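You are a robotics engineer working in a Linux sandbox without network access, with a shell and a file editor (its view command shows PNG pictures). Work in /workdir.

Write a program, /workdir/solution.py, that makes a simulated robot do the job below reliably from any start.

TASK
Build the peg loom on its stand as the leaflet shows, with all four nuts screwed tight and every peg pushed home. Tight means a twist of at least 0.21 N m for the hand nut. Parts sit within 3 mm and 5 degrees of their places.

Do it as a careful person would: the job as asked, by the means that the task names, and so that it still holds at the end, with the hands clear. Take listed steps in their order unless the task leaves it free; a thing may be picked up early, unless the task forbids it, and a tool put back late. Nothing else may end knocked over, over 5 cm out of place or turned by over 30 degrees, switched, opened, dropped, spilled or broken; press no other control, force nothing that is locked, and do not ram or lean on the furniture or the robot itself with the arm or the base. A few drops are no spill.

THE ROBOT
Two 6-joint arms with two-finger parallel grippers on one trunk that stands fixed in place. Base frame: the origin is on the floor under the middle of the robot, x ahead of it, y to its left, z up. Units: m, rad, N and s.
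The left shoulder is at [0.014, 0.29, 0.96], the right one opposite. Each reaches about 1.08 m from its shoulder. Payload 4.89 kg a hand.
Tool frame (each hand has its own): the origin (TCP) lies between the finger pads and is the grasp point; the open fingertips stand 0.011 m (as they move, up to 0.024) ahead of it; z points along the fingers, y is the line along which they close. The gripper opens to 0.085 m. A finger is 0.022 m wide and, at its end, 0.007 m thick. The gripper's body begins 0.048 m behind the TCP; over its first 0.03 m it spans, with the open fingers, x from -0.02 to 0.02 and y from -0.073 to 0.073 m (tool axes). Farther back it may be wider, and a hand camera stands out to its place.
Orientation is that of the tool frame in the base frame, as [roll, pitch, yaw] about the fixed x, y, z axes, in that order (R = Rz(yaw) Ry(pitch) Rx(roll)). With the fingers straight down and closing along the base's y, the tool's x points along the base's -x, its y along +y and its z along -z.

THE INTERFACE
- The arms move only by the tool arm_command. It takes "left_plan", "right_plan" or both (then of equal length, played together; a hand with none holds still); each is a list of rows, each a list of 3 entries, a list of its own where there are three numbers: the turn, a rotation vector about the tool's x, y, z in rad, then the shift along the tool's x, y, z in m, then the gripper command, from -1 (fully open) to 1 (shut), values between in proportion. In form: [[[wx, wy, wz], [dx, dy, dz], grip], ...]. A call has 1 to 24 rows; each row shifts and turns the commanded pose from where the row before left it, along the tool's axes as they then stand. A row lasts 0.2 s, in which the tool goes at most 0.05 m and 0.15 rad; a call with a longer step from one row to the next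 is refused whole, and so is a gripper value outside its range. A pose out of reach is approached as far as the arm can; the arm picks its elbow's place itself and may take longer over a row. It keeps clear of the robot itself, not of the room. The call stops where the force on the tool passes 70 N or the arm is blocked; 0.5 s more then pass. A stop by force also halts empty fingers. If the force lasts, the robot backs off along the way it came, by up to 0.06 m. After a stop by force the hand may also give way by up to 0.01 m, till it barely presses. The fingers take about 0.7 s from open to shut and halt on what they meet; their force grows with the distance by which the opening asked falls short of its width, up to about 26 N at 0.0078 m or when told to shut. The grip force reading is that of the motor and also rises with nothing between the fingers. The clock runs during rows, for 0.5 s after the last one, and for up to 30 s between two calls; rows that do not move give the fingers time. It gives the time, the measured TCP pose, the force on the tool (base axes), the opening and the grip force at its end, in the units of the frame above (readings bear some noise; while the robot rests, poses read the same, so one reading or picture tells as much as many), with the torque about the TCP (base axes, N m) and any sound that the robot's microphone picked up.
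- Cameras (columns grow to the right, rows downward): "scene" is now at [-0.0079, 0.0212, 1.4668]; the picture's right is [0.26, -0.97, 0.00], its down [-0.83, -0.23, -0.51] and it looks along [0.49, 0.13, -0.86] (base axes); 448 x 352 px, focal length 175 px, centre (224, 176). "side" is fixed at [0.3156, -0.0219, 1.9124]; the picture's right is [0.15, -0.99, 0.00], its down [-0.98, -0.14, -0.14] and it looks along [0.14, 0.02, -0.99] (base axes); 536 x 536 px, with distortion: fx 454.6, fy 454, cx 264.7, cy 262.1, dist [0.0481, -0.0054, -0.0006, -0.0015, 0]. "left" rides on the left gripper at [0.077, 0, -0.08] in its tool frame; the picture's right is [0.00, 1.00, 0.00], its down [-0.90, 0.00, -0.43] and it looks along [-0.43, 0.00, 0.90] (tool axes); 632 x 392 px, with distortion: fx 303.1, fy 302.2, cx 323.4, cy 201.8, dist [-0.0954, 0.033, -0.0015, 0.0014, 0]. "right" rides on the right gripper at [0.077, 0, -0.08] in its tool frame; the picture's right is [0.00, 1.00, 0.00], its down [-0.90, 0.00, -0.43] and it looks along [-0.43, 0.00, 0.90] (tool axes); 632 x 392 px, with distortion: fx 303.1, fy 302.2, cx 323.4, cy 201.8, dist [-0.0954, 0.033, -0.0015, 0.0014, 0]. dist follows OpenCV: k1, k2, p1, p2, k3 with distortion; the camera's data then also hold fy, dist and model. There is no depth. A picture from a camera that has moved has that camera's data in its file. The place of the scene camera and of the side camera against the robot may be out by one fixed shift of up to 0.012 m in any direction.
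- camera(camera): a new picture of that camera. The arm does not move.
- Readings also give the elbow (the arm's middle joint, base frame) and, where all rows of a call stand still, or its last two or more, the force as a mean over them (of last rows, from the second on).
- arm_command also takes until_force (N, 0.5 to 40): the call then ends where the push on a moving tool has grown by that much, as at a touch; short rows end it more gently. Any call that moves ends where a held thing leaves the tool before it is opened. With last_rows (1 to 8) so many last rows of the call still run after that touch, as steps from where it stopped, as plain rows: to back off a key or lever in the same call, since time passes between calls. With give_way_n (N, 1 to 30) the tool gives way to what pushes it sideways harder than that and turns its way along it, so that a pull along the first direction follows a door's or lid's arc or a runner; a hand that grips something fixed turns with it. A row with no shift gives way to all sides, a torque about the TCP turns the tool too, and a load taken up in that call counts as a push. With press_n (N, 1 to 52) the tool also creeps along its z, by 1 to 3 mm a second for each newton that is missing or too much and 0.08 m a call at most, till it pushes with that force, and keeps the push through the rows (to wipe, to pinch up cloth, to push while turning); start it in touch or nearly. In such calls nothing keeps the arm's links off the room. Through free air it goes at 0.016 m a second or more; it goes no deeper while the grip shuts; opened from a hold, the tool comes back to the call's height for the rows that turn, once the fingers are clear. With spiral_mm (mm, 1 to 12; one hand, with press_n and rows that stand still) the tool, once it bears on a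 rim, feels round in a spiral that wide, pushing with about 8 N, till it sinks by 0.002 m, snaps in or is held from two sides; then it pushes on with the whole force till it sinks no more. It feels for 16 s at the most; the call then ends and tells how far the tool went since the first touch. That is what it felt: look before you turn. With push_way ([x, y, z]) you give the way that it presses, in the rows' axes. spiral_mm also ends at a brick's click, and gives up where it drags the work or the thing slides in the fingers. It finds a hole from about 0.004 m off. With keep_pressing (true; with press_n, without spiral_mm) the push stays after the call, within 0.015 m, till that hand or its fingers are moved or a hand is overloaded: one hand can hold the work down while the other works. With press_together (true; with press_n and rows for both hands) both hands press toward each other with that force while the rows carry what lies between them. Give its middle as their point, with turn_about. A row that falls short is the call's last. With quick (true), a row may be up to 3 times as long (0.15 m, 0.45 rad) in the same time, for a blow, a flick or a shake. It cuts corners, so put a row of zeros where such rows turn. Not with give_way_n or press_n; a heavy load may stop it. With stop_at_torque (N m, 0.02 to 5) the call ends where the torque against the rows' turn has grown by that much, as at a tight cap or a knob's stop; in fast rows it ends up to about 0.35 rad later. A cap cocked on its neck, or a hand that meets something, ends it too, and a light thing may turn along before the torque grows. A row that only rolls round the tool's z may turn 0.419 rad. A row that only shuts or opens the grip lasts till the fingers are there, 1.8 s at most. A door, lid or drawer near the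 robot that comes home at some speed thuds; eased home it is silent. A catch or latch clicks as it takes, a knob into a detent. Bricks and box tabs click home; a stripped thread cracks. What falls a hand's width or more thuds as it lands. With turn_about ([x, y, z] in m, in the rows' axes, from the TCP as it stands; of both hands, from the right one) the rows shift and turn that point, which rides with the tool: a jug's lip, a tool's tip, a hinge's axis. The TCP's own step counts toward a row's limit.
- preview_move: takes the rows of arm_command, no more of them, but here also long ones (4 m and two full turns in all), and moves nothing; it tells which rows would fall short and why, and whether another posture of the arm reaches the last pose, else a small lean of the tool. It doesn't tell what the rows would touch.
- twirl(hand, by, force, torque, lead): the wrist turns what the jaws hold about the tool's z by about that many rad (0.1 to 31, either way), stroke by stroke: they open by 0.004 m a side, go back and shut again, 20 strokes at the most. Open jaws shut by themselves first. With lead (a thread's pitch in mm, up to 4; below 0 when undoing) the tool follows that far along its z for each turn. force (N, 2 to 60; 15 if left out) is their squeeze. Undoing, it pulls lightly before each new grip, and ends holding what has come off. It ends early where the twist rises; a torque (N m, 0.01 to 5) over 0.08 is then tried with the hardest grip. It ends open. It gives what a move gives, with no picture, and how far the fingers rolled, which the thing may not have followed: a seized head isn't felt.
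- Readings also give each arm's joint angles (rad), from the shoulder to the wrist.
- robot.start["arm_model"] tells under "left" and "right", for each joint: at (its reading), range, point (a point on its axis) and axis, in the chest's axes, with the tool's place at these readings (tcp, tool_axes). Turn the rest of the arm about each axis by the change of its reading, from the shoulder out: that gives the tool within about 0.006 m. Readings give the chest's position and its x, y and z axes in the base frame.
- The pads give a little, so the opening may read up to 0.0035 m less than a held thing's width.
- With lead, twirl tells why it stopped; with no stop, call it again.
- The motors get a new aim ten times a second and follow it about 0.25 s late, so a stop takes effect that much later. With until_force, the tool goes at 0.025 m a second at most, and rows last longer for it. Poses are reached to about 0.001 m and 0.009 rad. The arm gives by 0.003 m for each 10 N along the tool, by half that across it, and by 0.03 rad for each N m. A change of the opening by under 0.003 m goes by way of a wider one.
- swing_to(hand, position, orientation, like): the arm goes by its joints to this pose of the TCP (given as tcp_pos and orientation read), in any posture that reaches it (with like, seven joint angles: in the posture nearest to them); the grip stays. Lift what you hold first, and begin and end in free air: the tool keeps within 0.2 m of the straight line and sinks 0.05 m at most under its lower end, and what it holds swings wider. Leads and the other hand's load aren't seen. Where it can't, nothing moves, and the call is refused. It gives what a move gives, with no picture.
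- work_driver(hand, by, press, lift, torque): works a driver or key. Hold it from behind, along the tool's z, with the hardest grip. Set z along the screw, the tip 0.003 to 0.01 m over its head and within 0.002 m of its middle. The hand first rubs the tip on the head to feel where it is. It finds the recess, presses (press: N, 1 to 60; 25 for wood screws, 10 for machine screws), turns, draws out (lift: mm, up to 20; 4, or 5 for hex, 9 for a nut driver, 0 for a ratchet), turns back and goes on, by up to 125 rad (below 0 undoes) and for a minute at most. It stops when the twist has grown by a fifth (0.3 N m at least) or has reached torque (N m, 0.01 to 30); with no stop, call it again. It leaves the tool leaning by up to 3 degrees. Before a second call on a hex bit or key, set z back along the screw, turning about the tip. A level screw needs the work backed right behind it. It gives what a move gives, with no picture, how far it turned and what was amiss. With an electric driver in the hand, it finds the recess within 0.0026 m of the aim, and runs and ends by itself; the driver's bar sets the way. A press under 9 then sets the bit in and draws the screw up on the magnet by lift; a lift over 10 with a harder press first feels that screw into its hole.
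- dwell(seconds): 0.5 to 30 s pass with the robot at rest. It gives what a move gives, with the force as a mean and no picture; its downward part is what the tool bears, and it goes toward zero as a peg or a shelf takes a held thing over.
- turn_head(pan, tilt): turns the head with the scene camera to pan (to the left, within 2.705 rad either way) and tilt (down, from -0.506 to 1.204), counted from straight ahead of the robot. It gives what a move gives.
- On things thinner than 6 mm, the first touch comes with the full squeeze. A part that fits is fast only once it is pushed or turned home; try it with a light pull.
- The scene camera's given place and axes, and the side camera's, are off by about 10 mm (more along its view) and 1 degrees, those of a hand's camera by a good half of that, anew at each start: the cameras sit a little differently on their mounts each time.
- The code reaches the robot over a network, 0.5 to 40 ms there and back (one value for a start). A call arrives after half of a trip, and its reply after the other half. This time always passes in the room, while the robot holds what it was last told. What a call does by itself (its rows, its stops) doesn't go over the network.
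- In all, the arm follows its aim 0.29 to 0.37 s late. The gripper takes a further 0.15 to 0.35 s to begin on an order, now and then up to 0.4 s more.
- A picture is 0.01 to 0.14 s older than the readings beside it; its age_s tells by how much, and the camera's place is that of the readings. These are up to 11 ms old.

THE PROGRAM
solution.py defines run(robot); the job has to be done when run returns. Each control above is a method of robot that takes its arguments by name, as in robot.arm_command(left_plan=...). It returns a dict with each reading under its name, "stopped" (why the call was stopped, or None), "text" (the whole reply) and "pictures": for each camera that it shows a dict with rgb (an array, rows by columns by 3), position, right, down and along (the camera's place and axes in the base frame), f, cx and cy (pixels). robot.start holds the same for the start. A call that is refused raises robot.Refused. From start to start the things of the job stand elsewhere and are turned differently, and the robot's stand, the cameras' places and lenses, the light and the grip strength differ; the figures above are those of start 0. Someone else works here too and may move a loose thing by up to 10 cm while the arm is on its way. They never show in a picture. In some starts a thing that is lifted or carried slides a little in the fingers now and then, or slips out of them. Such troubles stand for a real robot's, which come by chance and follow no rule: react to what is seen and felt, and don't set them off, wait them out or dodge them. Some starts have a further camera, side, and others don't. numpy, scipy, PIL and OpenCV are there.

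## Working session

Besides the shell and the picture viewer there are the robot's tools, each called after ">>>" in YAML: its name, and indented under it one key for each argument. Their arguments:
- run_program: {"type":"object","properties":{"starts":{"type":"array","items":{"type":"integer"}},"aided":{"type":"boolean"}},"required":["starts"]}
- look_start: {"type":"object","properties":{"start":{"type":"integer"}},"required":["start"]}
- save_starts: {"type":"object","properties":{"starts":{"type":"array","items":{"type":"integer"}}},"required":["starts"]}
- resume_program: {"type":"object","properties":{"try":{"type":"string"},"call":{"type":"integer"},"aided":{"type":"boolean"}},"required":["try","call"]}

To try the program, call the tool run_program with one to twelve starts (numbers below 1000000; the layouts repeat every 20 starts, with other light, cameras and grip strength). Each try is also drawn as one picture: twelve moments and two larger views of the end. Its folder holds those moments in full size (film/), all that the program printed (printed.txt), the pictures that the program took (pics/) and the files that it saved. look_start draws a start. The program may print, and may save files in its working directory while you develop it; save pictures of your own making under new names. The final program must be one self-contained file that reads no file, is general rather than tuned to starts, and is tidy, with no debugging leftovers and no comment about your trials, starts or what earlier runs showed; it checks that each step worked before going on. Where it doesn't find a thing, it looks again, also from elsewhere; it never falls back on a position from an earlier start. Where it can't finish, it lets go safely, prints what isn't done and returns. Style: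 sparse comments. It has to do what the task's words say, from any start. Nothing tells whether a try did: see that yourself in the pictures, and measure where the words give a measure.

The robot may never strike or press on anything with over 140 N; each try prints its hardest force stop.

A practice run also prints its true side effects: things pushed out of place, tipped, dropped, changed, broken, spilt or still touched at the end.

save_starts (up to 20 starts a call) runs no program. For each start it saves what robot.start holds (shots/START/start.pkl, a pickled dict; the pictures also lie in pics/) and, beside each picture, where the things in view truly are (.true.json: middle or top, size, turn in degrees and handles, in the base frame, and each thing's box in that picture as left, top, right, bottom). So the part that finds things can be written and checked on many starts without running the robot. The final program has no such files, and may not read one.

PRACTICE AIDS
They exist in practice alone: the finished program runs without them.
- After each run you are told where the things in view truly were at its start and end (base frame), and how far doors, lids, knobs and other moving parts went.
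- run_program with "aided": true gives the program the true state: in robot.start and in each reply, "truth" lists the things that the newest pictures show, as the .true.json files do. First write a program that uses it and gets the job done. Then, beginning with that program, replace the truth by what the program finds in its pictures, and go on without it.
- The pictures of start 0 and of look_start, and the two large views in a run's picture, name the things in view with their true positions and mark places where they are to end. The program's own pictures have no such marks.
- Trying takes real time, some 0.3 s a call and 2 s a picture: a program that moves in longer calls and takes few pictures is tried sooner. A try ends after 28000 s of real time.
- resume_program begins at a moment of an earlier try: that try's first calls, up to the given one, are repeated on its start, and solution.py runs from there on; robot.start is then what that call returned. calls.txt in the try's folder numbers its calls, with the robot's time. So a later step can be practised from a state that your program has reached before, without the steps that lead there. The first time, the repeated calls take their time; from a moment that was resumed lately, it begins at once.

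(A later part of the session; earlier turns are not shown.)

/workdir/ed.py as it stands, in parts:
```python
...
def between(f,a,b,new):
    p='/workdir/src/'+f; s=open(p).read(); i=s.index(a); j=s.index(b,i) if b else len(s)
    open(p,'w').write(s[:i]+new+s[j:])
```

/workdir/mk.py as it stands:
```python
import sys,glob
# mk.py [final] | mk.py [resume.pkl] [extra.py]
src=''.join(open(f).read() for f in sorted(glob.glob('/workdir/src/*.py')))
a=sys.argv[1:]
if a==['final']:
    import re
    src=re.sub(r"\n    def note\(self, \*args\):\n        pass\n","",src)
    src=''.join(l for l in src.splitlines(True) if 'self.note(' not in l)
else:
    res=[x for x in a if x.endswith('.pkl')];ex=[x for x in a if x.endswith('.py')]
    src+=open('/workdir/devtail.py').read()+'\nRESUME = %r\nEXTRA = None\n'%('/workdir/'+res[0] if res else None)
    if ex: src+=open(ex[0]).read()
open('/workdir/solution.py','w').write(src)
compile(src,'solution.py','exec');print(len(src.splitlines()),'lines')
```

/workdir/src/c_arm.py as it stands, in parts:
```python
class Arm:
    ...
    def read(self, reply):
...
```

```bash
cd /workdir && cat /tmp/e2.py
```

```text
import sys; sys.path.insert(0,'/workdir')
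from ed import sub,between

between('aa_shapes.py','def make_nut():','def make_peg():','''def make_nut():
    """A knob with six lobes on a brass boss."""
    knob, boss = lathe((-0.0045, 0.016), (0.009, 0.016)), lathe((-0.009, 0.009), (-0.0045, 0.009))
    lobes = 0.0143 + 0.0016 * np.cos(np.arange(48) * np.pi / 4)
    knob.show(circle(lobes, 0.009), (0, 0, 1), Z).show(circle(0.005, 0.009), (0, -0.5, -0.5), Z, True)
    knob.show(circle(lobes, -0.0045), (0, 0, 1), -Z).show(knob.corners[knob.corners[:, 1] > 0.005] * (0.92, 0.92, 1), (0, 0, 1), Y)
    boss.show(circle(0.009, -0.009), (1, 0, -1), -Z, True).show(boss.corners[boss.corners[:, 1] > 0], (1, 0, -1), Y)
    return Shape('nut', 'pale', [knob, boss], [(0 * X, 0.009), (np.pi / 2 * X, 0.015), (np.pi * X, 0.009)])


''')
sub('aa_shapes.py',
 (", (np.pi / 2 * Y, 0.0065), (np.pi * Y, 0.0195)])", ", (np.pi / 2 * Y, 0.0065)])"),
 ("return self.shape is ROD or (abs(self.T[2, 2]) if self.shape is NUT else self.T[2, 2]) > 0.9\n",
  "return self.shape is ROD or self.T[2, 2] > 0.9\n\n    @property\n    def inverted(self):\n        return self.shape is not ROD and self.T[2, 2] < -0.5\n"),
 ("NUT_SEAT, THREAD, PITCH, TORQUE, FACET = 0.065, 0.0076, 0.00125, 0.33, np.pi / 6","NUT_SEAT, THREAD, PITCH, FACET = 0.065, 0.0076, 0.00125, np.pi / 6\nTWIST_AIM, TWIST_LEAST = 0.28, 0.24"),
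)
sub('bb_fit.py',
 ("self.view, self.bore = view, thing.shape is NUT","self.view, self.bore = view, thing.shape is NUT and thing.T[2, 2] > 0.6"),
 ("if facing @ sight < 0.25 * norm(sight) or not (facing[2] > 0.6 or mark and len(points) > 4):",
  "if facing @ sight < (0.25 if facing[2] > 0.6 else 0.5 if mark and len(points) > 4 else 1) * norm(sight):"),
 ("outline(view, points, facing is not None)","outline(view, points, facing is not None and np.ptp(points @ facing) < 1e-6)"),
 ("        self.good = self.quality > (0.55 if self.shape.long else 0.4) and self.marks > 0.35\n",
  "        on_side = self.shape in (RAIL, BAR) and abs(self.T[2, 2]) < 0.5\n        self.good = self.quality > (0.55 if self.shape.long else 0.4) and (self.marks > 0.35 or on_side and self.quality > 0.75)\n"),
 ('''    """As Fit, but also tries a nut's other lobes and a lying peg's other end."""
    upright = abs(thing.T[2, 2]) > 0.5
    angles = (0, np.pi / 6) if thing.shape is NUT and upright else (0, np.pi) if thing.shape is PEG and not upright else (0,)
''','''    """As Fit, but also tries a nut's other lobes and the other end of a nut or peg that lies."""
    standing = abs(thing.T[2, 2]) > 0.5
    angles = (0, FACET) if thing.shape is NUT and standing else (0, np.pi) if thing.shape in (NUT, PEG) and not standing else (0,)
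'''),
 ("NUT: (0 * X, np.pi / 2 * X)}","NUT: (0 * X, np.pi / 2 * X, np.pi * X)}"),
)
between('d_bench.py','    def spots(self',None,'''    def spots(self, part, R, tilt=0 * X):
        """Free places for a part to lie in this orientation, turned any way about the vertical, as penalties and poses.

        With a tilt, each pose is the one from which the part falls into the place about its lowest edge."""
        corner, pitch, size = self.stand.p[:2] - 0.6, 0.005, 240
        index = lambda points: np.round((points[..., :2] - corner) / pitch).astype(np.int32).clip(0, size - 1)
        free = cv2.fillConvexPoly(np.zeros((size, size), np.uint8), index(self.border[:, 0])[:, ::-1].copy(), 1)
        free[tuple(index(np.r_[self.cloud(part), self.clutter]).T)] = 0
        room = cv2.distanceTransform(free, cv2.DIST_L2, 3) * pitch
        cells, yaws = grid(*[np.arange(-0.4, 0.41, 0.025)] * 2) + self.stand.p[:2], [turn(a * Z) for a in np.arange(12) * np.pi / 6]
        body = part.shape.cloud[::len(part.shape.cloud) // 24] @ R.T
        clear = np.array([room[tuple(index(cells[:, None] + (body @ yaw.T)[:, :2]).T)].min(0) for yaw in yaws])
        penalties = 100 * np.maximum(0.07 - clear, 0) + 8 * norm(cells - part.p[:2], axis=1)
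        order = np.argwhere(clear > 0.03)[np.argsort(penalties[clear > 0.03])]
        held = turn(tilt) @ R
        edge = part.shape.cloud[(part.shape.cloud @ held[2]).argmin()]
        resting = pose([*(R @ edge - held @ edge)[:2], -held[2] @ edge], held)
        return [(penalties[i, j], pose([*cells[j], self.table], yaws[i]) @ resting) for i, j in np.r_[order[:24], order[24:2500:25]]]
''')

sub('e_build.py',
 ('''        def room(T):
            gap = gaps(T, hand, cloud)
            return np.minimum(gap, gaps(T @ arm.hold, np.array([span(arm.load.shape.half)]), cloud)) if arm.load else gap

        need = np.minimum(np.minimum(room(arm.T), room(goal)), 0.02) - 0.003
        floor = min(lowest(arm.T, hand), lowest(goal, hand), self.bench.table + 0.03) - 0.003 if self.bench else 0
''','''        bodies = [(np.eye(4), hand)] + ([(arm.hold, np.array([span(arm.load.shape.half)]))] if arm.load else [])
        table = self.bench.table if self.bench else 0

        def room(T):
            return np.min([np.r_[gaps(T @ at, boxes, cloud), lowest(T @ at, boxes) - table] for at, boxes in bodies], axis=0)

        need = np.minimum(np.minimum(room(arm.T), room(goal)), 0.02) - 0.003
'''),
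 ("        hand = hand_boxes(max(arm.width, 0.0425 * (1 - arm.order)))\n\n","        hand = hand_boxes(max(arm.width, 0.0425 * (1 - arm.order)))\n"),
 ("if all(lowest(T, hand) > floor and (room(T) >= need).all() for T in path)","if all((room(T) >= need).all() for T in path)"),
 ("if T[2, 2] < -0.5 and lowest","if T[2, 2] < -0.45 and lowest"),
 ('''    def survey(self, target, count, distance=0.3, first=0):
        """Pictures of a place from several sides."""''','''    def survey(self, target, count, vantages=VANTAGES):
        """Pictures of a place from several sides."""'''),
 ('''        for yaw, pitch, aside, scale in VANTAGES[first:]:
            R = tool(ahead + yaw, pitch)
            T = pose(target + R @ (aside * Y - CAMERA - distance * scale * GAZE), R)''',
  '''        for yaw, pitch, aside, distance in vantages:
            R = tool(ahead + yaw, pitch)
            T = pose(target + R @ (aside * Y - CAMERA - distance * GAZE), R)'''),
 ('''    def look_at(self, place, count, distance=0.32, first=0):''','''    def look_at(self, place, count, vantages=VANTAGES):'''),
 ("self.survey(np.array([*place[:2], self.bench.table]), count, distance, first)","self.survey(np.array([*place[:2], self.bench.table]), count, vantages)"),
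 ("self.look_at(place, 2, 0.27, 3)","self.look_at(place, 2, VANTAGES[3:])"),
 ('''            bench.loose.append(max(guesses, key=lambda guess: guess[1])[0])
''','''            bench.loose.append(max(guesses, key=lambda guess: guess[1])[0])
        else:
            self.failures += 3
'''),
)
between('c_arm.py','VANTAGES = ','class Arm:','''VANTAGES = ((0, 0.3, 0, 0.34), (1.3, 0.1, 0.05, 0.31), (-1.3, 0.1, -0.05, 0.31), (-1.3, 0.35, 0.08, 0.26), (0, -0.2, -0.08, 0.26), (0, 0.1, 0.07, 0.21),
            (1.3, 0.35, -0.08, 0.27), (0.6, 0, 0, 0.36), (-0.6, 0, 0, 0.36), (0, -0.3, 0.08, 0.33), (2.4, 0.5, 0, 0.3), (-2.4, 0.5, 0, 0.3))


''')
between('e_build.py','    def grasps(self','    def inspect(self','''    def grasps(self, part, overturn):
        """The hand poses that pinch a part squarely, to carry or to overturn it, and the width that they meet."""
        shape, standing = part.shape, abs(part.axis[2]) > 0.7
        yaws = np.arange(24) * np.pi / 12 if standing else heading(part.axis) + np.array([0, np.pi])
        if standing and shape is NUT:
            yaws = heading(part.T[:3, 0]) + (np.arange(12) + 0.5) * FACET
        width = 2 * (shape.half[np.abs(part.T[2, 1:3]).argmin() + 1] if shape.long else shape.half[0])
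        offsets = (0, 0.02, -0.02, 0.04, -0.04) if shape.long else (0,) if standing else (0.009,) if shape is PEG else (0.003,)
        pitches = (0,) if standing else (0, 0.25, -0.25, 0.5, -0.5)
        depth = 0.0005 if shape is PEG and standing else 0.008 if shape is ROD or shape is NUT and not part.upright else 0.0045
        if overturn and not shape.long:
            pitches = (0.96, 0.8, -0.6, -0.8) + (0.5, -0.35) * (shape is NUT and not standing)
        elif overturn and part.inverted:
            offsets, pitches, depth = span(shape.half[0] - 0.02), (0.96,), 0.007
        elif overturn:
            depth = 0.0075 - shape.half[1]
        return self.pinches(part, yaws, pitches, np.outer(offsets, part.axis), part.p[2] - depth, width), width

    def overturns(self, part, grasp):
        """Places for a part that is not upright, turned towards upright as far as the hand can take it."""
        axis = swing(grasp[:3, 2], -Z) if part.inverted else swing(part.T[:3, 2], Z)
        if part.shape.long:
            angle, short = (np.pi, 1.13) if part.inverted else (np.pi / 2, 0.8)
        else:
            angle, short = np.pi / 2, 0.4 * (part.shape is NUT and not part.inverted)
        return self.bench.spots(part, turn(angle * axis / norm(axis)) @ part.T[:3, :3], -short * axis / norm(axis))

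    @staticmethod
    def alike(shape, target):
        return [(0, spun(target, angle)) for angle in ((0, np.pi) if shape.long else np.arange(24) * np.pi / 12)]

    @staticmethod
    def places(targets, hold):
        return [(penalty, T @ inverse(hold)) for penalty, T in targets]

    def by_reach(self, *places):
        return sorted(self.arms, key=lambda arm: sum(abs(arm.distance(p) - 0.52) for p in places) + 0.15 * (arm is not self.arm))

    def plan(self, part, targets):
        """An arm and a grasp with which the part can be brought to one of the targets or, without any, be overturned."""
        options, width = self.grasps(part, not targets)
        for slack, arm in itertools.product((0.014, 0.008), self.by_reach(part.p, *(T[:3, 3] for _, T in targets[:1]))):
            for grasp in itertools.islice(self.ranked(arm, options, width + slack, part, 0.08), 12 if targets else 30):
                places = self.places(targets or self.overturns(part, grasp), inverse(grasp) @ part.T)
                if next(self.ranked(arm, places, width + 0.012, part, 0.06), None) is not None:
                    return arm, inverse(part.T) @ grasp, width, slack
        return None

''')
between('e_build.py','    def set_down(self','    def rough_grasps(','''    def set_down(self, targets):
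        """Lowers the held part to one of the targets until it touches the table."""
        arm, part = self.arm, self.arm.load
        goal = next(self.ranked(arm, self.places(targets, arm.hold), arm.width + 0.012, part, 0.06), None)
        if goal is None:
            raise Trouble(f'no free place for the {part.shape.name}')
        self.travel(shifted(goal, 0.04 * Z))
        arm.settle(shifted(goal, (0.03 if part.astray else 0.012) * Z), 0.002)
        free = arm.force
        arm.advance(shifted(goal, -0.003 * Z), -Z, 3, 0.002)
        arm.relax(free)
        arm.hold = inverse(arm.T) @ shifted(part.T, (self.bench.table - part.cloud[:, 2].min()) * Z)
        part.T, self.place = arm.T @ arm.hold, part.p

    def put_aside(self):
        """Lays the held part on the open table, the way up that it is nearest to."""
        part = self.arm.load
        up = min((rest[2, :3] for rest in part.shape.rests), key=lambda side: -side @ part.T[2, :3])
        level = turn(swing(part.axis, part.axis * (1, 1, 0) if abs(part.axis[2]) < 0.7 else np.sign(part.axis[2]) * Z)) @ part.T[:3, :3]
        if part.shape is not ROD and up @ level[2] > 0.95:
            level = turn(swing(level @ up, Z)) @ level
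        self.set_down(self.bench.spots(part, level))
        self.release()

    def relay(self, part, targets):
        """Moves a part to a free place from which it can be taken further; False if there is no such way."""
        spots = self.bench.spots(part, part.T[:3, :3])
        for spot in spots[1::3] if spots and self.plan(part, spots) else []:
            way = self.plan(Thing(part.shape, spot[1]), targets) and self.plan(part, [spot])
            if way:
                self.take(part, *way)
                self.lift()
                self.set_down([spot])
                self.release()
                return True
        return False

    def unfold(self):
        """Lowers a beam that leans on its far end until it lies; meanwhile it pivots between the pads."""
        arm, part = self.arm, self.arm.load
        foot = part.cloud[part.cloud[:, 2] < part.cloud[:, 2].min() + 0.002].mean(0)
        fall, lean, spoke = swing(part.T[:3, 2], Z), swing(arm.R[:, 2], -Z), apply(arm.T, 0.015 * Z) - foot
        path = [pose(foot + 0.99 * turn(t * fall) @ spoke, turn(min(1.3 * t, 1) * lean) @ arm.R) for t in np.arange(1, 20) * 0.05]
        arm.load, self.place = None, foot + turn(fall) @ spoke / 2
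        arm.follow([backed(T, 0.015) for T in path])

    def overturn(self, part, way):
        """Turns a part towards upright and looks how it came to rest."""
        inverted = part.inverted
        self.take(part, *way)
        targets = self.overturns(part, self.arm.T)
        self.lift()
        self.set_down(targets)
        part.astray = True
        if inverted and part.shape.long:
            self.unfold()
        self.release()
        self.search(part.shape)

    def tell_top(self, part):
        """Looks at the faces of a beam that lies on its side, to tell which is its top."""
        yaw = heading(part.T[:3, 2]) - heading(self.bench.stand.p - self.by_reach(part.p)[0].points[0]) / 2
        views = self.look_at(part.p, 2, [(yaw + side, pitch, 0, 0.24) for pitch in (-0.4, -0.2) for side in (0, np.pi)])
        if views:
            fits = [Fit(Thing(part.shape, spun(part.T, a)), views, self.bench.others(part)) for a in (0, np.pi)]
            self.note('top', fits[0], [fits[0].score / 1000, fits[1].score / 1000, fits[1].marks / 1000])
            part.T = max(fits, key=lambda fit: fit.score).T

''')
sub('e_build.py',
 ("options = self.places(part.shape, [(0, bench.stand.T @ seat)], arm.hold)","options = self.places(self.alike(part.shape, bench.stand.T @ seat), arm.hold)"),
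 ("way = self.plan(nut, [(0, nut.T)])","way = self.plan(nut, self.alike(NUT, nut.T))"),
)
between('e_build.py','    def tighten(self','    def confirm(','''    def regrip(self, goal, wrist):
        """Opens the fingers, turns them back by whole facets of the nut towards that wrist angle and shuts them again."""
        arm = self.arm
        arm.relax(self.free)
        arm.grip(arm.grip_width + 0.012)
        arm.roll(-FACET * int((arm.q[5] - wrist) / FACET))
        arm.settle(pose(goal, turn(swing(arm.R[:, 2], -Z)) @ arm.R), 0.0007, 3)
        arm.grip(0)

    def snug(self, end):
        """Turns a nut on in small steps until it is tight or the twist stops growing; gives the twist read twice at rest."""
        arm, twists = self.arm, [0.0] * 3
        while len(twists) < 24 and arm.q[5] < end and min(twists[-2:]) < TWIST_AIM:
            # Pressing on the nut keeps the stand from turning along.
            arm.roll(6 * WRIST_STEP, press_n=min(6 + 2 * self.failures, 10))
            twists.append(arm.torque[2])
            if max(twists[:-2]) > max(0.15, *twists[-2:]):
                break
        self.note('snug', None, np.r_[twists[3:]] / 10)
        return sorted(twists)[-2]

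    def tighten(self, nut):
        """Runs a nut down its stud stroke by stroke and turns it tight."""
        way = self.plan(nut, self.alike(NUT, nut.T))
        if way is None:
            raise Trouble('the nut is out of reach')
        self.take(nut, *way)
        arm, (low, high) = self.arm, self.wrist_range(nut)
        arm.load, seated = None, arm.p - (nut.seat[2, 3] - NUT_SEAT) * Z
        left, twist = 2 * np.pi * (nut.seat[2, 3] - NUT_SEAT) / PITCH - 0.8, 0.0
        for _ in range(20):
            if high - arm.q[5] < (0.3 if left > 0.1 else 1.1):
                self.regrip(seated + (nut.seat[2, 3] - NUT_SEAT) * Z, low)
            start = arm.q[5]
            if left > 0.1:
                free = arm.roll(min(left, high - start), lead=PITCH, stop_at_torque=0.15)
                left = (left - (arm.q[5] - start)) * free
            else:
                twist, left = self.snug(high), 3.0
            nut.seat = shifted(nut.seat, -min(PITCH * (arm.q[5] - start) / (2 * np.pi), nut.seat[2, 3] - NUT_SEAT) * Z)
            self.note('stroke %d' % bool(arm.stopped), None, np.r_[arm.p - seated, nut.seat[2, 3] - NUT_SEAT, arm.width, np.r_[arm.q[5] - start, arm.torque[2]] / 1000])
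            if twist > 0.15 or norm((arm.p - seated)[:2]) > 0.005:
                break
        arm.relax(self.free)
        self.release()
        if twist < TWIST_LEAST:
            raise Trouble('the nut does not get tight')
        nut.seat = pose([*nut.seat[:2, 3], NUT_SEAT])
        self.confirm(nut, nut.seat)
        self.tight += 1
        return True

''')
between('e_build.py','    def fetch(self','    def install(','''    def fetch(self, shape, target):
        """Takes a part that can go straight to the target, or else gets one ready and gives None."""
        parts = sorted((t for t in self.bench.loose if t.shape is shape), key=lambda t: (not t.upright, norm(t.p - target[:3, 3])))
        if not parts:
            raise Trouble(f'no loose {shape.name} is in sight')
        targets = {True: self.alike(shape, target), False: []}
        for part in parts:
            if shape is BAR and not (part.upright or part.inverted):
                self.tell_top(part)
            way = self.plan(part, targets[part.upright])
            if way and part.upright:
                self.take(part, *way)
                return part
            if way:
                self.overturn(part, way)
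                return None
        if not any(self.relay(part, targets[part.upright]) for part in parts):
            self.rescue(parts[0])
        return None

''')
between('e_build.py','    def persist(self','    def build(self','''    def persist(self, shape, action, *arguments):
        """Repeats an action until it has worked; after trouble the hand is freed and the table is looked over."""
        self.failures, troubled = 0, False
        for _ in range(24):
            try:
                if troubled:
                    self.free_hand()
                    self.search(shape)
                    troubled = False
                if action(*arguments):
                    return
            except self.faults as trouble:
                print('trying again:', trouble)
                self.failures, troubled = self.failures + 1, True
            if self.failures > 10:
                break
        raise Trouble(f'gave up on a {shape.name}')

    def audit(self):
        """Looks over the whole loom; a rod or peg that has left its place becomes due again."""
        bench = self.bench
        doubtful = [part for part in bench.built if part.shape in (ROD, PEG)]
        for vantages in (VANTAGES, VANTAGES[3:]):
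            views = self.look_at(bench.stand.p, 3, vantages)
            if not views or not bench.measure_loom(views):
                raise Trouble('the loom is not where it was')
            fits = [Fit(part, views, bench.others(part, bench.stand), UPRIGHT, 0.003) for part in doubtful]
            self.note('audit', None, np.r_[[fit.quality for fit in fits]] / 10)
            doubtful = [part for part, fit in zip(doubtful, fits) if not fit.good or norm(fit.p - part.p) > 0.0028]
            if not doubtful:
                break
        bench.built, self.place = [part for part in bench.built if part not in doubtful], bench.stand.p
        return True

''')
```

```bash
cd /workdir && tail -8 src_bak2/aa_shapes.py && cp src_bak2/* src/ && python - <<'E'
s=open('/tmp/e2.py').read()
s=s.replace("between('c_arm.py','VANTAGES = ','class Arm:',","between('aa_shapes.py','VANTAGES = ',None,")
s=s.replace("(2.4, 0.5, 0, 0.3), (-2.4, 0.5, 0, 0.3))\n\n\n'''","(2.4, 0.5, 0, 0.3), (-2.4, 0.5, 0, 0.3))\n'''")
open('/tmp/e2.py','w').write(s)
E
python /tmp/e2.py && python mk.py && python lint.py | grep -v "unused local"; cp /tmp/e2.py e2_applied.py
```

```text
STEPS = ([(RAIL, pose([0, y, 0.029])) for y in (0.1, -0.1)] + [(BAR, pose([x, 0, 0.047], ACROSS)) for x in (0.082, -0.082)]
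         + [(NUT, pose([x, y, NUT_SEAT])) for x, y in STUDS] + [(ROD, pose([x, 0, 0.035], ACROSS)) for x in (0.026, -0.026)]
         + [(PEG, pose([x, y, 0.0625])) for x in (0.082, -0.082) for y in PEG_HOLES])

HIGH, WRIST_STEP = 1.15, 0.009
CAMERA, GAZE = np.array([0.077, 0, -0.08]), np.array([-0.43, 0, 0.903])
VANTAGES = ((0, 0.3, 0, 1.1), (1.3, 0.1, 0.05, 1), (-1.3, 0.1, -0.05, 1), (-1.3, 0.35, 0.08, 0.9), (0, -0.2, -0.08, 0.9), (0, 0.1, 0.07, 0.7),
            (1.3, 0.35, -0.08, 0.9), (0.6, 0, 0, 1.2), (-0.6, 0, 0, 1.2), (0, -0.3, 0.08, 1.1), (2.4, 0.5, 0, 1), (-2.4, 0.5, 0, 1))
1800 lines
undefined PROXY log
undefined PROXY _install
undefined BUILDER look
undefined PROXY look
undefined PROXY run
undefined BUILDER run
unused globals ['ACROSS', 'run', 'os', 'copy', '_look']
never set set()
never read {'truth', '__getattr__', '__init__'}
```

```bash
cd /workdir && cat src/a_geom.py src/aa_shapes.py src/b_view.py
```

```text
"""Builds the peg loom: rails, bars, nuts, lease rods, then the pegs of the far and of the near bar."""
import itertools
import re

import cv2
import numpy as np
from scipy import ndimage
from scipy.optimize import least_squares
from scipy.spatial import ConvexHull, cKDTree
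from scipy.spatial.transform import Rotation

X, Y, Z = np.eye(3)
norm = np.linalg.norm


class Trouble(Exception):
    """A step did not work and may be tried again."""


def turn(v):
    return cv2.Rodrigues(np.asarray(v, float))[0]


def rotvec(R):
    return Rotation.from_matrix(R).as_rotvec()


def wrap(a, period=2 * np.pi):
    return (a + period / 2) % period - period / 2


def heading(v):
    return np.arctan2(v[1], v[0])


def swing(a, b):
    """The rotation vector of the least turn from direction a to b."""
    axis = np.cross(a, b)
    return axis / max(norm(axis), 1e-12) * np.arctan2(norm(axis), a @ b)


def pose(p, R=np.eye(3)):
    T = np.eye(4)
    T[:3, :3], T[:3, 3] = R, p
    return T


def inverse(T):
    return pose(-T[:3, :3].T @ T[:3, 3], T[:3, :3].T)


def apply(T, points):
    return np.asarray(points, float) @ T[:3, :3].T + T[:3, 3]


def shifted(T, d):
    return pose(T[:3, 3] + d, T[:3, :3])


def backed(T, distance):
    return shifted(T, -distance * T[:3, 2])


def spun(T, angle):
    return pose(T[:3, 3], turn(angle * Z) @ T[:3, :3])


def tool(yaw, pitch=0.0):
    """Fingers down, the camera behind the direction yaw; a positive pitch makes it look down more steeply."""
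    return turn(yaw * Z) @ turn((np.pi + pitch) * Y)



def ramp(value, low, high):
    return np.clip((value - low) / (high - low), 0, 1)


class Solid:
    """A convex piece: its corners, points all over it, and the outlines that a camera sees on it."""

    def __init__(self, corners, cloud):
        self.corners, self.cloud, self.outlines = corners, cloud, []

    def show(self, points, contrast, facing=None, mark=False):
        self.outlines.append((np.array(points, float), np.array(contrast, float), facing, mark))
        return self

    def moved(self, T):
        solid = Solid(apply(T, self.corners), apply(T, self.cloud))
        for points, contrast, facing, mark in self.outlines:
            solid.show(apply(T, points), contrast, None if facing is None else T[:3, :3] @ facing, mark)
        return solid


def grid(*axes):
    return np.array(list(itertools.product(*axes)), float)


def circle(r, z, x=0.0, y=0.0):
    a = np.linspace(0, 2 * np.pi, 48, endpoint=False)
    return np.c_[x + r * np.cos(a), y + r * np.sin(a), np.full(48, z)]


def box(x, y, z, spacing=0.008):
    cloud = grid(*(np.linspace(low, high, int(np.ceil((high - low) / spacing)) + 1) for low, high in (x, y, z)))
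    return Solid(grid(x, y, z), cloud[((cloud == cloud.min(0)) | (cloud == cloud.max(0))).any(1)])


def lathe(*profile):
    corners = np.concatenate([circle(r, z) for z, r in profile])
    levels = np.linspace(profile[0][0], profile[-1][0], int((profile[-1][0] - profile[0][0]) / 0.007) + 2)
    return Solid(corners, np.concatenate([circle(np.interp(z, *zip(*profile)), z)[::4] for z in levels]))


def span(half, middle=0.0):
    return middle - half, middle + half


class Shape:
    """rests lists the ways in which it can lie, as a turn and the height of its origin; the first is upright."""

    def __init__(self, name, colour, solids, rests=((0 * X, 0.0),)):
        self.name, self.colour, self.solids = name, colour, solids
        self.rests = [pose(z * Z, turn(v)) for v, z in rests]
        self.cloud = np.concatenate([solid.cloud for solid in solids])
        self.half = np.abs(self.cloud).max(0)
        self.long = bool(self.half[0] > 0.1)


DARK, TAN = (0, -1, 0), (1, -0.5, -0.5)
STUDS = grid((0.082, -0.082), (0.1, -0.1))
PEG_HOLES = 0.031 * np.arange(-2, 3)


def make_stand():
    solids = [box(span(0.025), span(0.085), (0, 0.0165)).show(grid(span(0.025), span(0.085), [0.0165]), (1, -0.7, 0), Z)]
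    for y in (0.1, -0.1):
        solids.append(box(span(0.105), span(0.0175, y), (0, 0.02)).show(grid(span(0.105), span(0.0175, y), [0.02]), (1, -0.7, 0), Z))
    solids += [lathe((0.02, 0.004), (0.065, 0.004)).moved(pose([x, y, 0])) for x, y in STUDS]
    return Shape('stand', 'warm', solids)


def make_beam(name, colour, contrast, length, width, stud, notches=(), blind=()):
    x, y, z = span(length / 2), span(width / 2), span(0.009)
    solid = box(x, y, z)
    for side in (1, -1):
        solid.show(grid(x, [side * y[1]], z), contrast, side * Y).show(grid(x, y, [side * z[1]]), contrast, side * Z)
        for at in (stud, -stud):
            solid.show(circle(0.0044, side * z[1], at), DARK, side * Z, True)
        for at in notches:
            solid.show(grid(span(0.0063, at), [side * y[1]], (0.001, 0.009)), DARK, side * Y, True)
    for at in notches:
        solid.show(grid(span(0.0063, at), y, [z[1]]), (0, 0, -1), Z, True)
    for at in blind:
        solid.show(circle(0.004, z[1], at), DARK, Z, True)
    rests = [(0 * X, 0.009), (np.pi / 2 * X, y[1]), (-np.pi / 2 * X, y[1]), (np.pi * X, 0.009)]
    return Shape(name, colour, [solid], rests)


def make_nut():
    """A knob with six lobes on a brass boss."""
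    knob, boss = lathe((-0.0045, 0.016), (0.009, 0.016)), lathe((-0.009, 0.009), (-0.0045, 0.009))
    lobes = 0.0143 + 0.0016 * np.cos(np.arange(48) * np.pi / 4)
    knob.show(circle(lobes, 0.009), (0, 0, 1), Z).show(circle(0.005, 0.009), (0, -0.5, -0.5), Z, True)
    knob.show(circle(lobes, -0.0045), (0, 0, 1), -Z).show(knob.corners[knob.corners[:, 1] > 0.005] * (0.92, 0.92, 1), (0, 0, 1), Y)
    boss.show(circle(0.009, -0.009), (1, 0, -1), -Z, True).show(boss.corners[boss.corners[:, 1] > 0], (1, 0, -1), Y)
    return Shape('nut', 'pale', [knob, boss], [(0 * X, 0.009), (np.pi / 2 * X, 0.015), (np.pi * X, 0.009)])


def make_peg():
    profiles = (((-0.0195, 0.003), (-0.0185, 0.0039), (-0.0065, 0.0039)), ((-0.0065, 0.0065), (-0.0035, 0.0065), (0.0005, 0.005)),
                ((0.0005, 0.005), (0.0065, 0.0065), (0.0165, 0.0065), (0.0195, 0.0047)))
    solids = [solid.show(solid.corners, TAN) for solid in (lathe(*profile) for profile in profiles)]
    return Shape('peg', 'warm', solids, [(0 * X, 0.0195), (np.pi / 2 * Y, 0.0065)])


def make_rod():
    solid = lathe((-0.12, 0.006), (0.12, 0.006))
    return Shape('rod', 'warm', [solid.show(solid.corners, TAN).moved(pose(0 * X, turn(np.pi / 2 * Y)))], [(0 * X, 0.014)])


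def make_stud():
    solid = lathe((0.056, 0.004), (0.064, 0.004), (0.065, 0.0032))
    return Shape('stud', 'pale', [solid.show(solid.corners, (0, -0.8, 1))])


def make_block():
    solid = box(span(0.105), span(0.04), (0, 0.018)).show(grid(span(0.105), span(0.04), [0.018]), (-0.5, 0, 1), Z)
    for x, y in grid(0.044 * np.arange(-2, 3), span(0.023)):
        solid.show(circle(0.0043, 0.018, x, y), DARK, Z, True)
    return Shape('block', 'teal', [solid])


def make_leaflet():
    """Its origin is the middle of the lower edge; x points to the back."""
    strips = [box((0, 0), span(0.213), (z, z + 0.052), 0.011).moved(pose(0 * X, turn(0.45 * Y))) for z in np.arange(6) * 0.052]
    return Shape('leaflet', 'pale', strips)


STAND, STUD, BLOCK, LEAFLET = make_stand(), make_stud(), make_block(), make_leaflet()
NUT, PEG, ROD = make_nut(), make_peg(), make_rod()
RAIL = make_beam('rail', 'pale', (1, 0, 0), 0.21, 0.026, 0.082, notches=(0.026, -0.026))
BAR = make_beam('bar', 'green', (0, 1, -0.6), 0.236, 0.028, 0.1, blind=PEG_HOLES)
RACK = Shape('rack', 'warm', [box(span(0.07), span(0.009), (0, 0.006))] + [box(span(0.007, x), span(0.035), (0, 0.02)) for x in (0.072, -0.072)])


def hand_boxes(opening):
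    """The gripper with its camera and wrist, as lower and upper corners in the tool frame."""
    y = opening / 2
    tip = np.sqrt(0.0575 ** 2 - (y - 0.0057) ** 2) - 0.033
    finger = [(0.011, y, y + 0.0105, tip - 0.015, tip), (0.011, y, y + 0.0145, tip - 0.0375, tip - 0.015),
              (0.015, y, y + 0.031, tip - 0.052, tip - 0.0375), (0.02, y, min(y + 0.043, 0.073), tip - 0.075, tip - 0.052)]
    boxes = [((-x, side * y0, z0), (x, side * y1, z1)) for x, y0, y1, z0, z1 in finger for side in (1, -1)]
    boxes += [((-0.02, -0.07, -0.095), (0.02, 0.07, -0.048)), ((-0.04, -0.04, -0.14), (0.04, 0.04, -0.068)),
              ((0.03, -0.028, -0.125), (0.102, 0.028, -0.064)), ((-0.06, -0.06, -0.36), (0.06, 0.06, -0.14))]
    return np.sort(boxes, axis=1)


class Thing:
    def __init__(self, shape, T):
        self.shape, self.T, self.seat, self.astray = shape, T, None, False

    @property
    def axis(self):
        return self.T[:3, 0 if self.shape.long else 2]

    @property
    def upright(self):
        return self.shape is ROD or self.T[2, 2] > 0.9

    @property
    def inverted(self):
        return self.shape is not ROD and self.T[2, 2] < -0.5

    @property
    def p(self):
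        return self.T[:3, 3]

    @property
    def cloud(self):
        return apply(self.T, self.shape.cloud)


KIT = {RAIL: 2, BAR: 2, ROD: 2, NUT: 4, PEG: 10}
ENTRY = {RAIL: 0.045, BAR: 0.027, NUT: 0.009, ROD: 0.009, PEG: 0.013}
PUSH = {RAIL: 8, BAR: 8, NUT: 4, ROD: 6, PEG: 8}
HOME = {RAIL: 0.0035, BAR: 0.0035, NUT: 0.0079, ROD: 0.0035, PEG: 0.0025}
HUE = {RAIL: 'pine', BAR: 'green', NUT: 'ivory', ROD: 'orange', PEG: 'tan'}
NUT_SEAT, THREAD, PITCH, FACET = 0.065, 0.0076, 0.00125, np.pi / 6
TWIST_AIM, TWIST_LEAST = 0.28, 0.24
ACROSS = turn(np.pi / 2 * Z)
STEPS = ([(RAIL, pose([0, y, 0.029])) for y in (0.1, -0.1)] + [(BAR, pose([x, 0, 0.047], ACROSS)) for x in (0.082, -0.082)]
         + [(NUT, pose([x, y, NUT_SEAT])) for x, y in STUDS] + [(ROD, pose([x, 0, 0.035], ACROSS)) for x in (0.026, -0.026)]
         + [(PEG, pose([x, y, 0.0625])) for x in (0.082, -0.082) for y in PEG_HOLES])

HIGH, WRIST_STEP = 1.15, 0.009
CAMERA, GAZE = np.array([0.077, 0, -0.08]), np.array([-0.43, 0, 0.903])
VANTAGES = ((0, 0.3, 0, 0.34), (1.3, 0.1, 0.05, 0.31), (-1.3, 0.1, -0.05, 0.31), (-1.3, 0.35, 0.08, 0.26), (0, -0.2, -0.08, 0.26), (0, 0.1, 0.07, 0.21),
            (1.3, 0.35, -0.08, 0.27), (0.6, 0, 0, 0.36), (-0.6, 0, 0, 0.36), (0, -0.3, 0.08, 0.33), (2.4, 0.5, 0, 0.3), (-2.4, 0.5, 0, 0.3))


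COLOURS = {
    'table': lambda red, blue, light: ramp(np.hypot(red, blue), 0.09, 0.05),
    'warm': lambda red, blue, light: ramp(red, 0.05, 0.11) * ramp(red - blue, -0.08, -0.02),
    'pale': lambda red, blue, light: ramp(red, 0.04, 0.09) * ramp(light * np.exp(-red), 0.65, 0.95),
    'green': lambda red, blue, light: ramp(blue, -0.05, -0.11) * ramp(red, 0.08, 0.02),
    'tan': lambda red, blue, light: ramp(red - blue, 0.2, 0.3) * ramp(red, 0.06, 0.12) * ramp(red + blue, 0.24, 0.17),
    'pine': lambda red, blue, light: ramp(red, 0.05, 0.1) * ramp(red + blue, 0.26, 0.19),
    'ivory': lambda red, blue, light: ramp(red, 0.05, 0.1) * ramp(red - blue, 0.38, 0.26),
    'orange': lambda red, blue, light: ramp(red, 0.2, 0.3) * ramp(0.4 * red - blue, 0.36, 0.44),
    'teal': lambda red, blue, light: ramp(red - blue, -0.15, -0.3),
}


class View:
    """One picture of a hand camera, freed of distortion, with the hand's pose when it was taken."""

    def __init__(self, picture, arm):
        self.arm, self.hand, self.width = arm, arm.T, arm.width
        u, _, vt = np.linalg.svd(np.array([picture[k] for k in ('right', 'down', 'along')]).T)
        self.given = pose(picture['position'], u @ vt)
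        self.K = np.array([[picture['f'], 0, picture['cx']], [0, picture.get('fy', picture['f']), picture['cy']], [0, 0, 1]])
        rgb = np.ascontiguousarray(picture['rgb'])
        self.size = rgb.shape[1::-1]
        maps = cv2.initUndistortRectifyMap(self.K, np.array(picture.get('dist', np.zeros(5)), float), None, self.K, self.size, cv2.CV_32FC1)
        self.rgb = cv2.remap(rgb.astype(np.float32), *maps, cv2.INTER_CUBIC, borderMode=cv2.BORDER_REPLICATE).clip(0, 255)
        self.remount(arm.mount)
        self.blank_fingers()
        self.balance()

    def blank_fingers(self):
        self.blind = np.full(self.size[::-1], 9, np.float32)
        self.blind[3:-3, 3:-3] = 0
        for low, high in hand_boxes(self.width)[:8]:
            self.paint(self.blind, apply(self.hand, grid(*zip(low, high))), 9, 5 if self.arm.mount.any() else 25)

    def balance(self):
        """Refers the colours to that of the table close by."""
        soft = cv2.GaussianBlur(self.rgb, (0, 0), 0.8) + 6
        hue = np.log(soft[..., ::2] / soft[..., 1:2])
        usable = (self.blind == 0) & (soft[..., 1] > 40)
        for width in (0.06, 0.04, 0.025):
            weight = np.exp(-0.5 * ((hue[::4, ::4] - self.arm.tone) ** 2).sum(2) / width ** 2) * usable[::4, ::4]
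            if weight.mean() > 0.05:
                self.arm.tone = (hue[::4, ::4] * weight[..., None]).sum((0, 1)) / weight.sum()
        table = np.float32(usable & (norm(hue - self.arm.tone, axis=2) < 0.05))[::4, ::4]
        level = np.median(soft[::4, ::4, 1][table > 0]) if table.any() else 128
        mean = np.float32(level * np.exp([self.arm.tone[0], 0, self.arm.tone[1]]))
        blur = lambda image: cv2.GaussianBlur(image, (0, 0), 7)
        local = (blur(soft[::4, ::4] * table[..., None]) + 0.02 * mean) / (blur(table)[..., None] + 0.02)
        self.plain = soft / mean
        self.relative = soft / cv2.resize(local, self.size)
        self.masks = {}

    def mask(self, colour):
        """How much each pixel looks like a colour, from 0 to 1."""
        if colour not in self.masks:
            light = self.relative[..., 1]
            red, blue = np.log(self.relative[..., 0] / light), np.log(self.relative[..., 2] / light)
            self.masks[colour] = np.float32(COLOURS[colour](red, blue, light))
        return self.masks[colour]

    def paint(self, image, corners, value, rim):
        corners = corners[(corners - self.p) @ self.T[:3, 2] > 0.004]
        if len(corners):
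            hull = cv2.convexHull(self.project(corners).round().clip(-20000, 20000).astype(np.int32))
            cv2.fillConvexPoly(image, hull, value)
            cv2.polylines(image, [hull], True, value, rim)

    def cover(self, things, image=None):
        """For each pixel, the top of the highest known solid on or next to it."""
        layer = np.zeros_like(self.blind)
        for corners in sorted((apply(t.T, s.corners) for t in things for s in t.shape.solids), key=lambda c: c[:, 2].max()):
            self.paint(layer, corners, corners[:, 2].max(), 4)
        return np.maximum(layer, self.blind if image is None else image)

    def remount(self, mount):
        self.T = self.given @ pose(mount[:3], turn(mount[3:]))
        self.p = self.T[:3, 3]
        self.P = self.K @ inverse(self.T)[:3]

    def project(self, points):
        h = (np.reshape(points, (-1, 3)) @ self.P[:, :3].T + self.P[:, 3]).reshape(np.shape(points))
        return h[..., :2] / np.maximum(h[..., 2:], 1e-3)

    def shows(self, thing):
        return np.mean(self.sample(self.blind, self.project(thing.cloud[::7]), 9) == 0)

    def onto(self, uv, z):
        """Where the rays of these pixels meet the height z."""
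        uv = np.asarray(uv, float)
        rays = np.concatenate([uv, np.ones(uv.shape[:-1] + (1,))], -1) @ np.linalg.inv(self.P[:, :3]).T
        return self.p + rays * (z - self.p[2]) / np.minimum(rays[..., 2:], -1e-3)

    @staticmethod
    def sample(image, uv, outside=0):
        flat = uv.reshape(-1, uv.shape[-2], 2).astype(np.float32)
        return cv2.remap(image, flat, None, cv2.INTER_LINEAR, borderValue=outside).reshape(uv.shape[:-1] + image.shape[2:])
```

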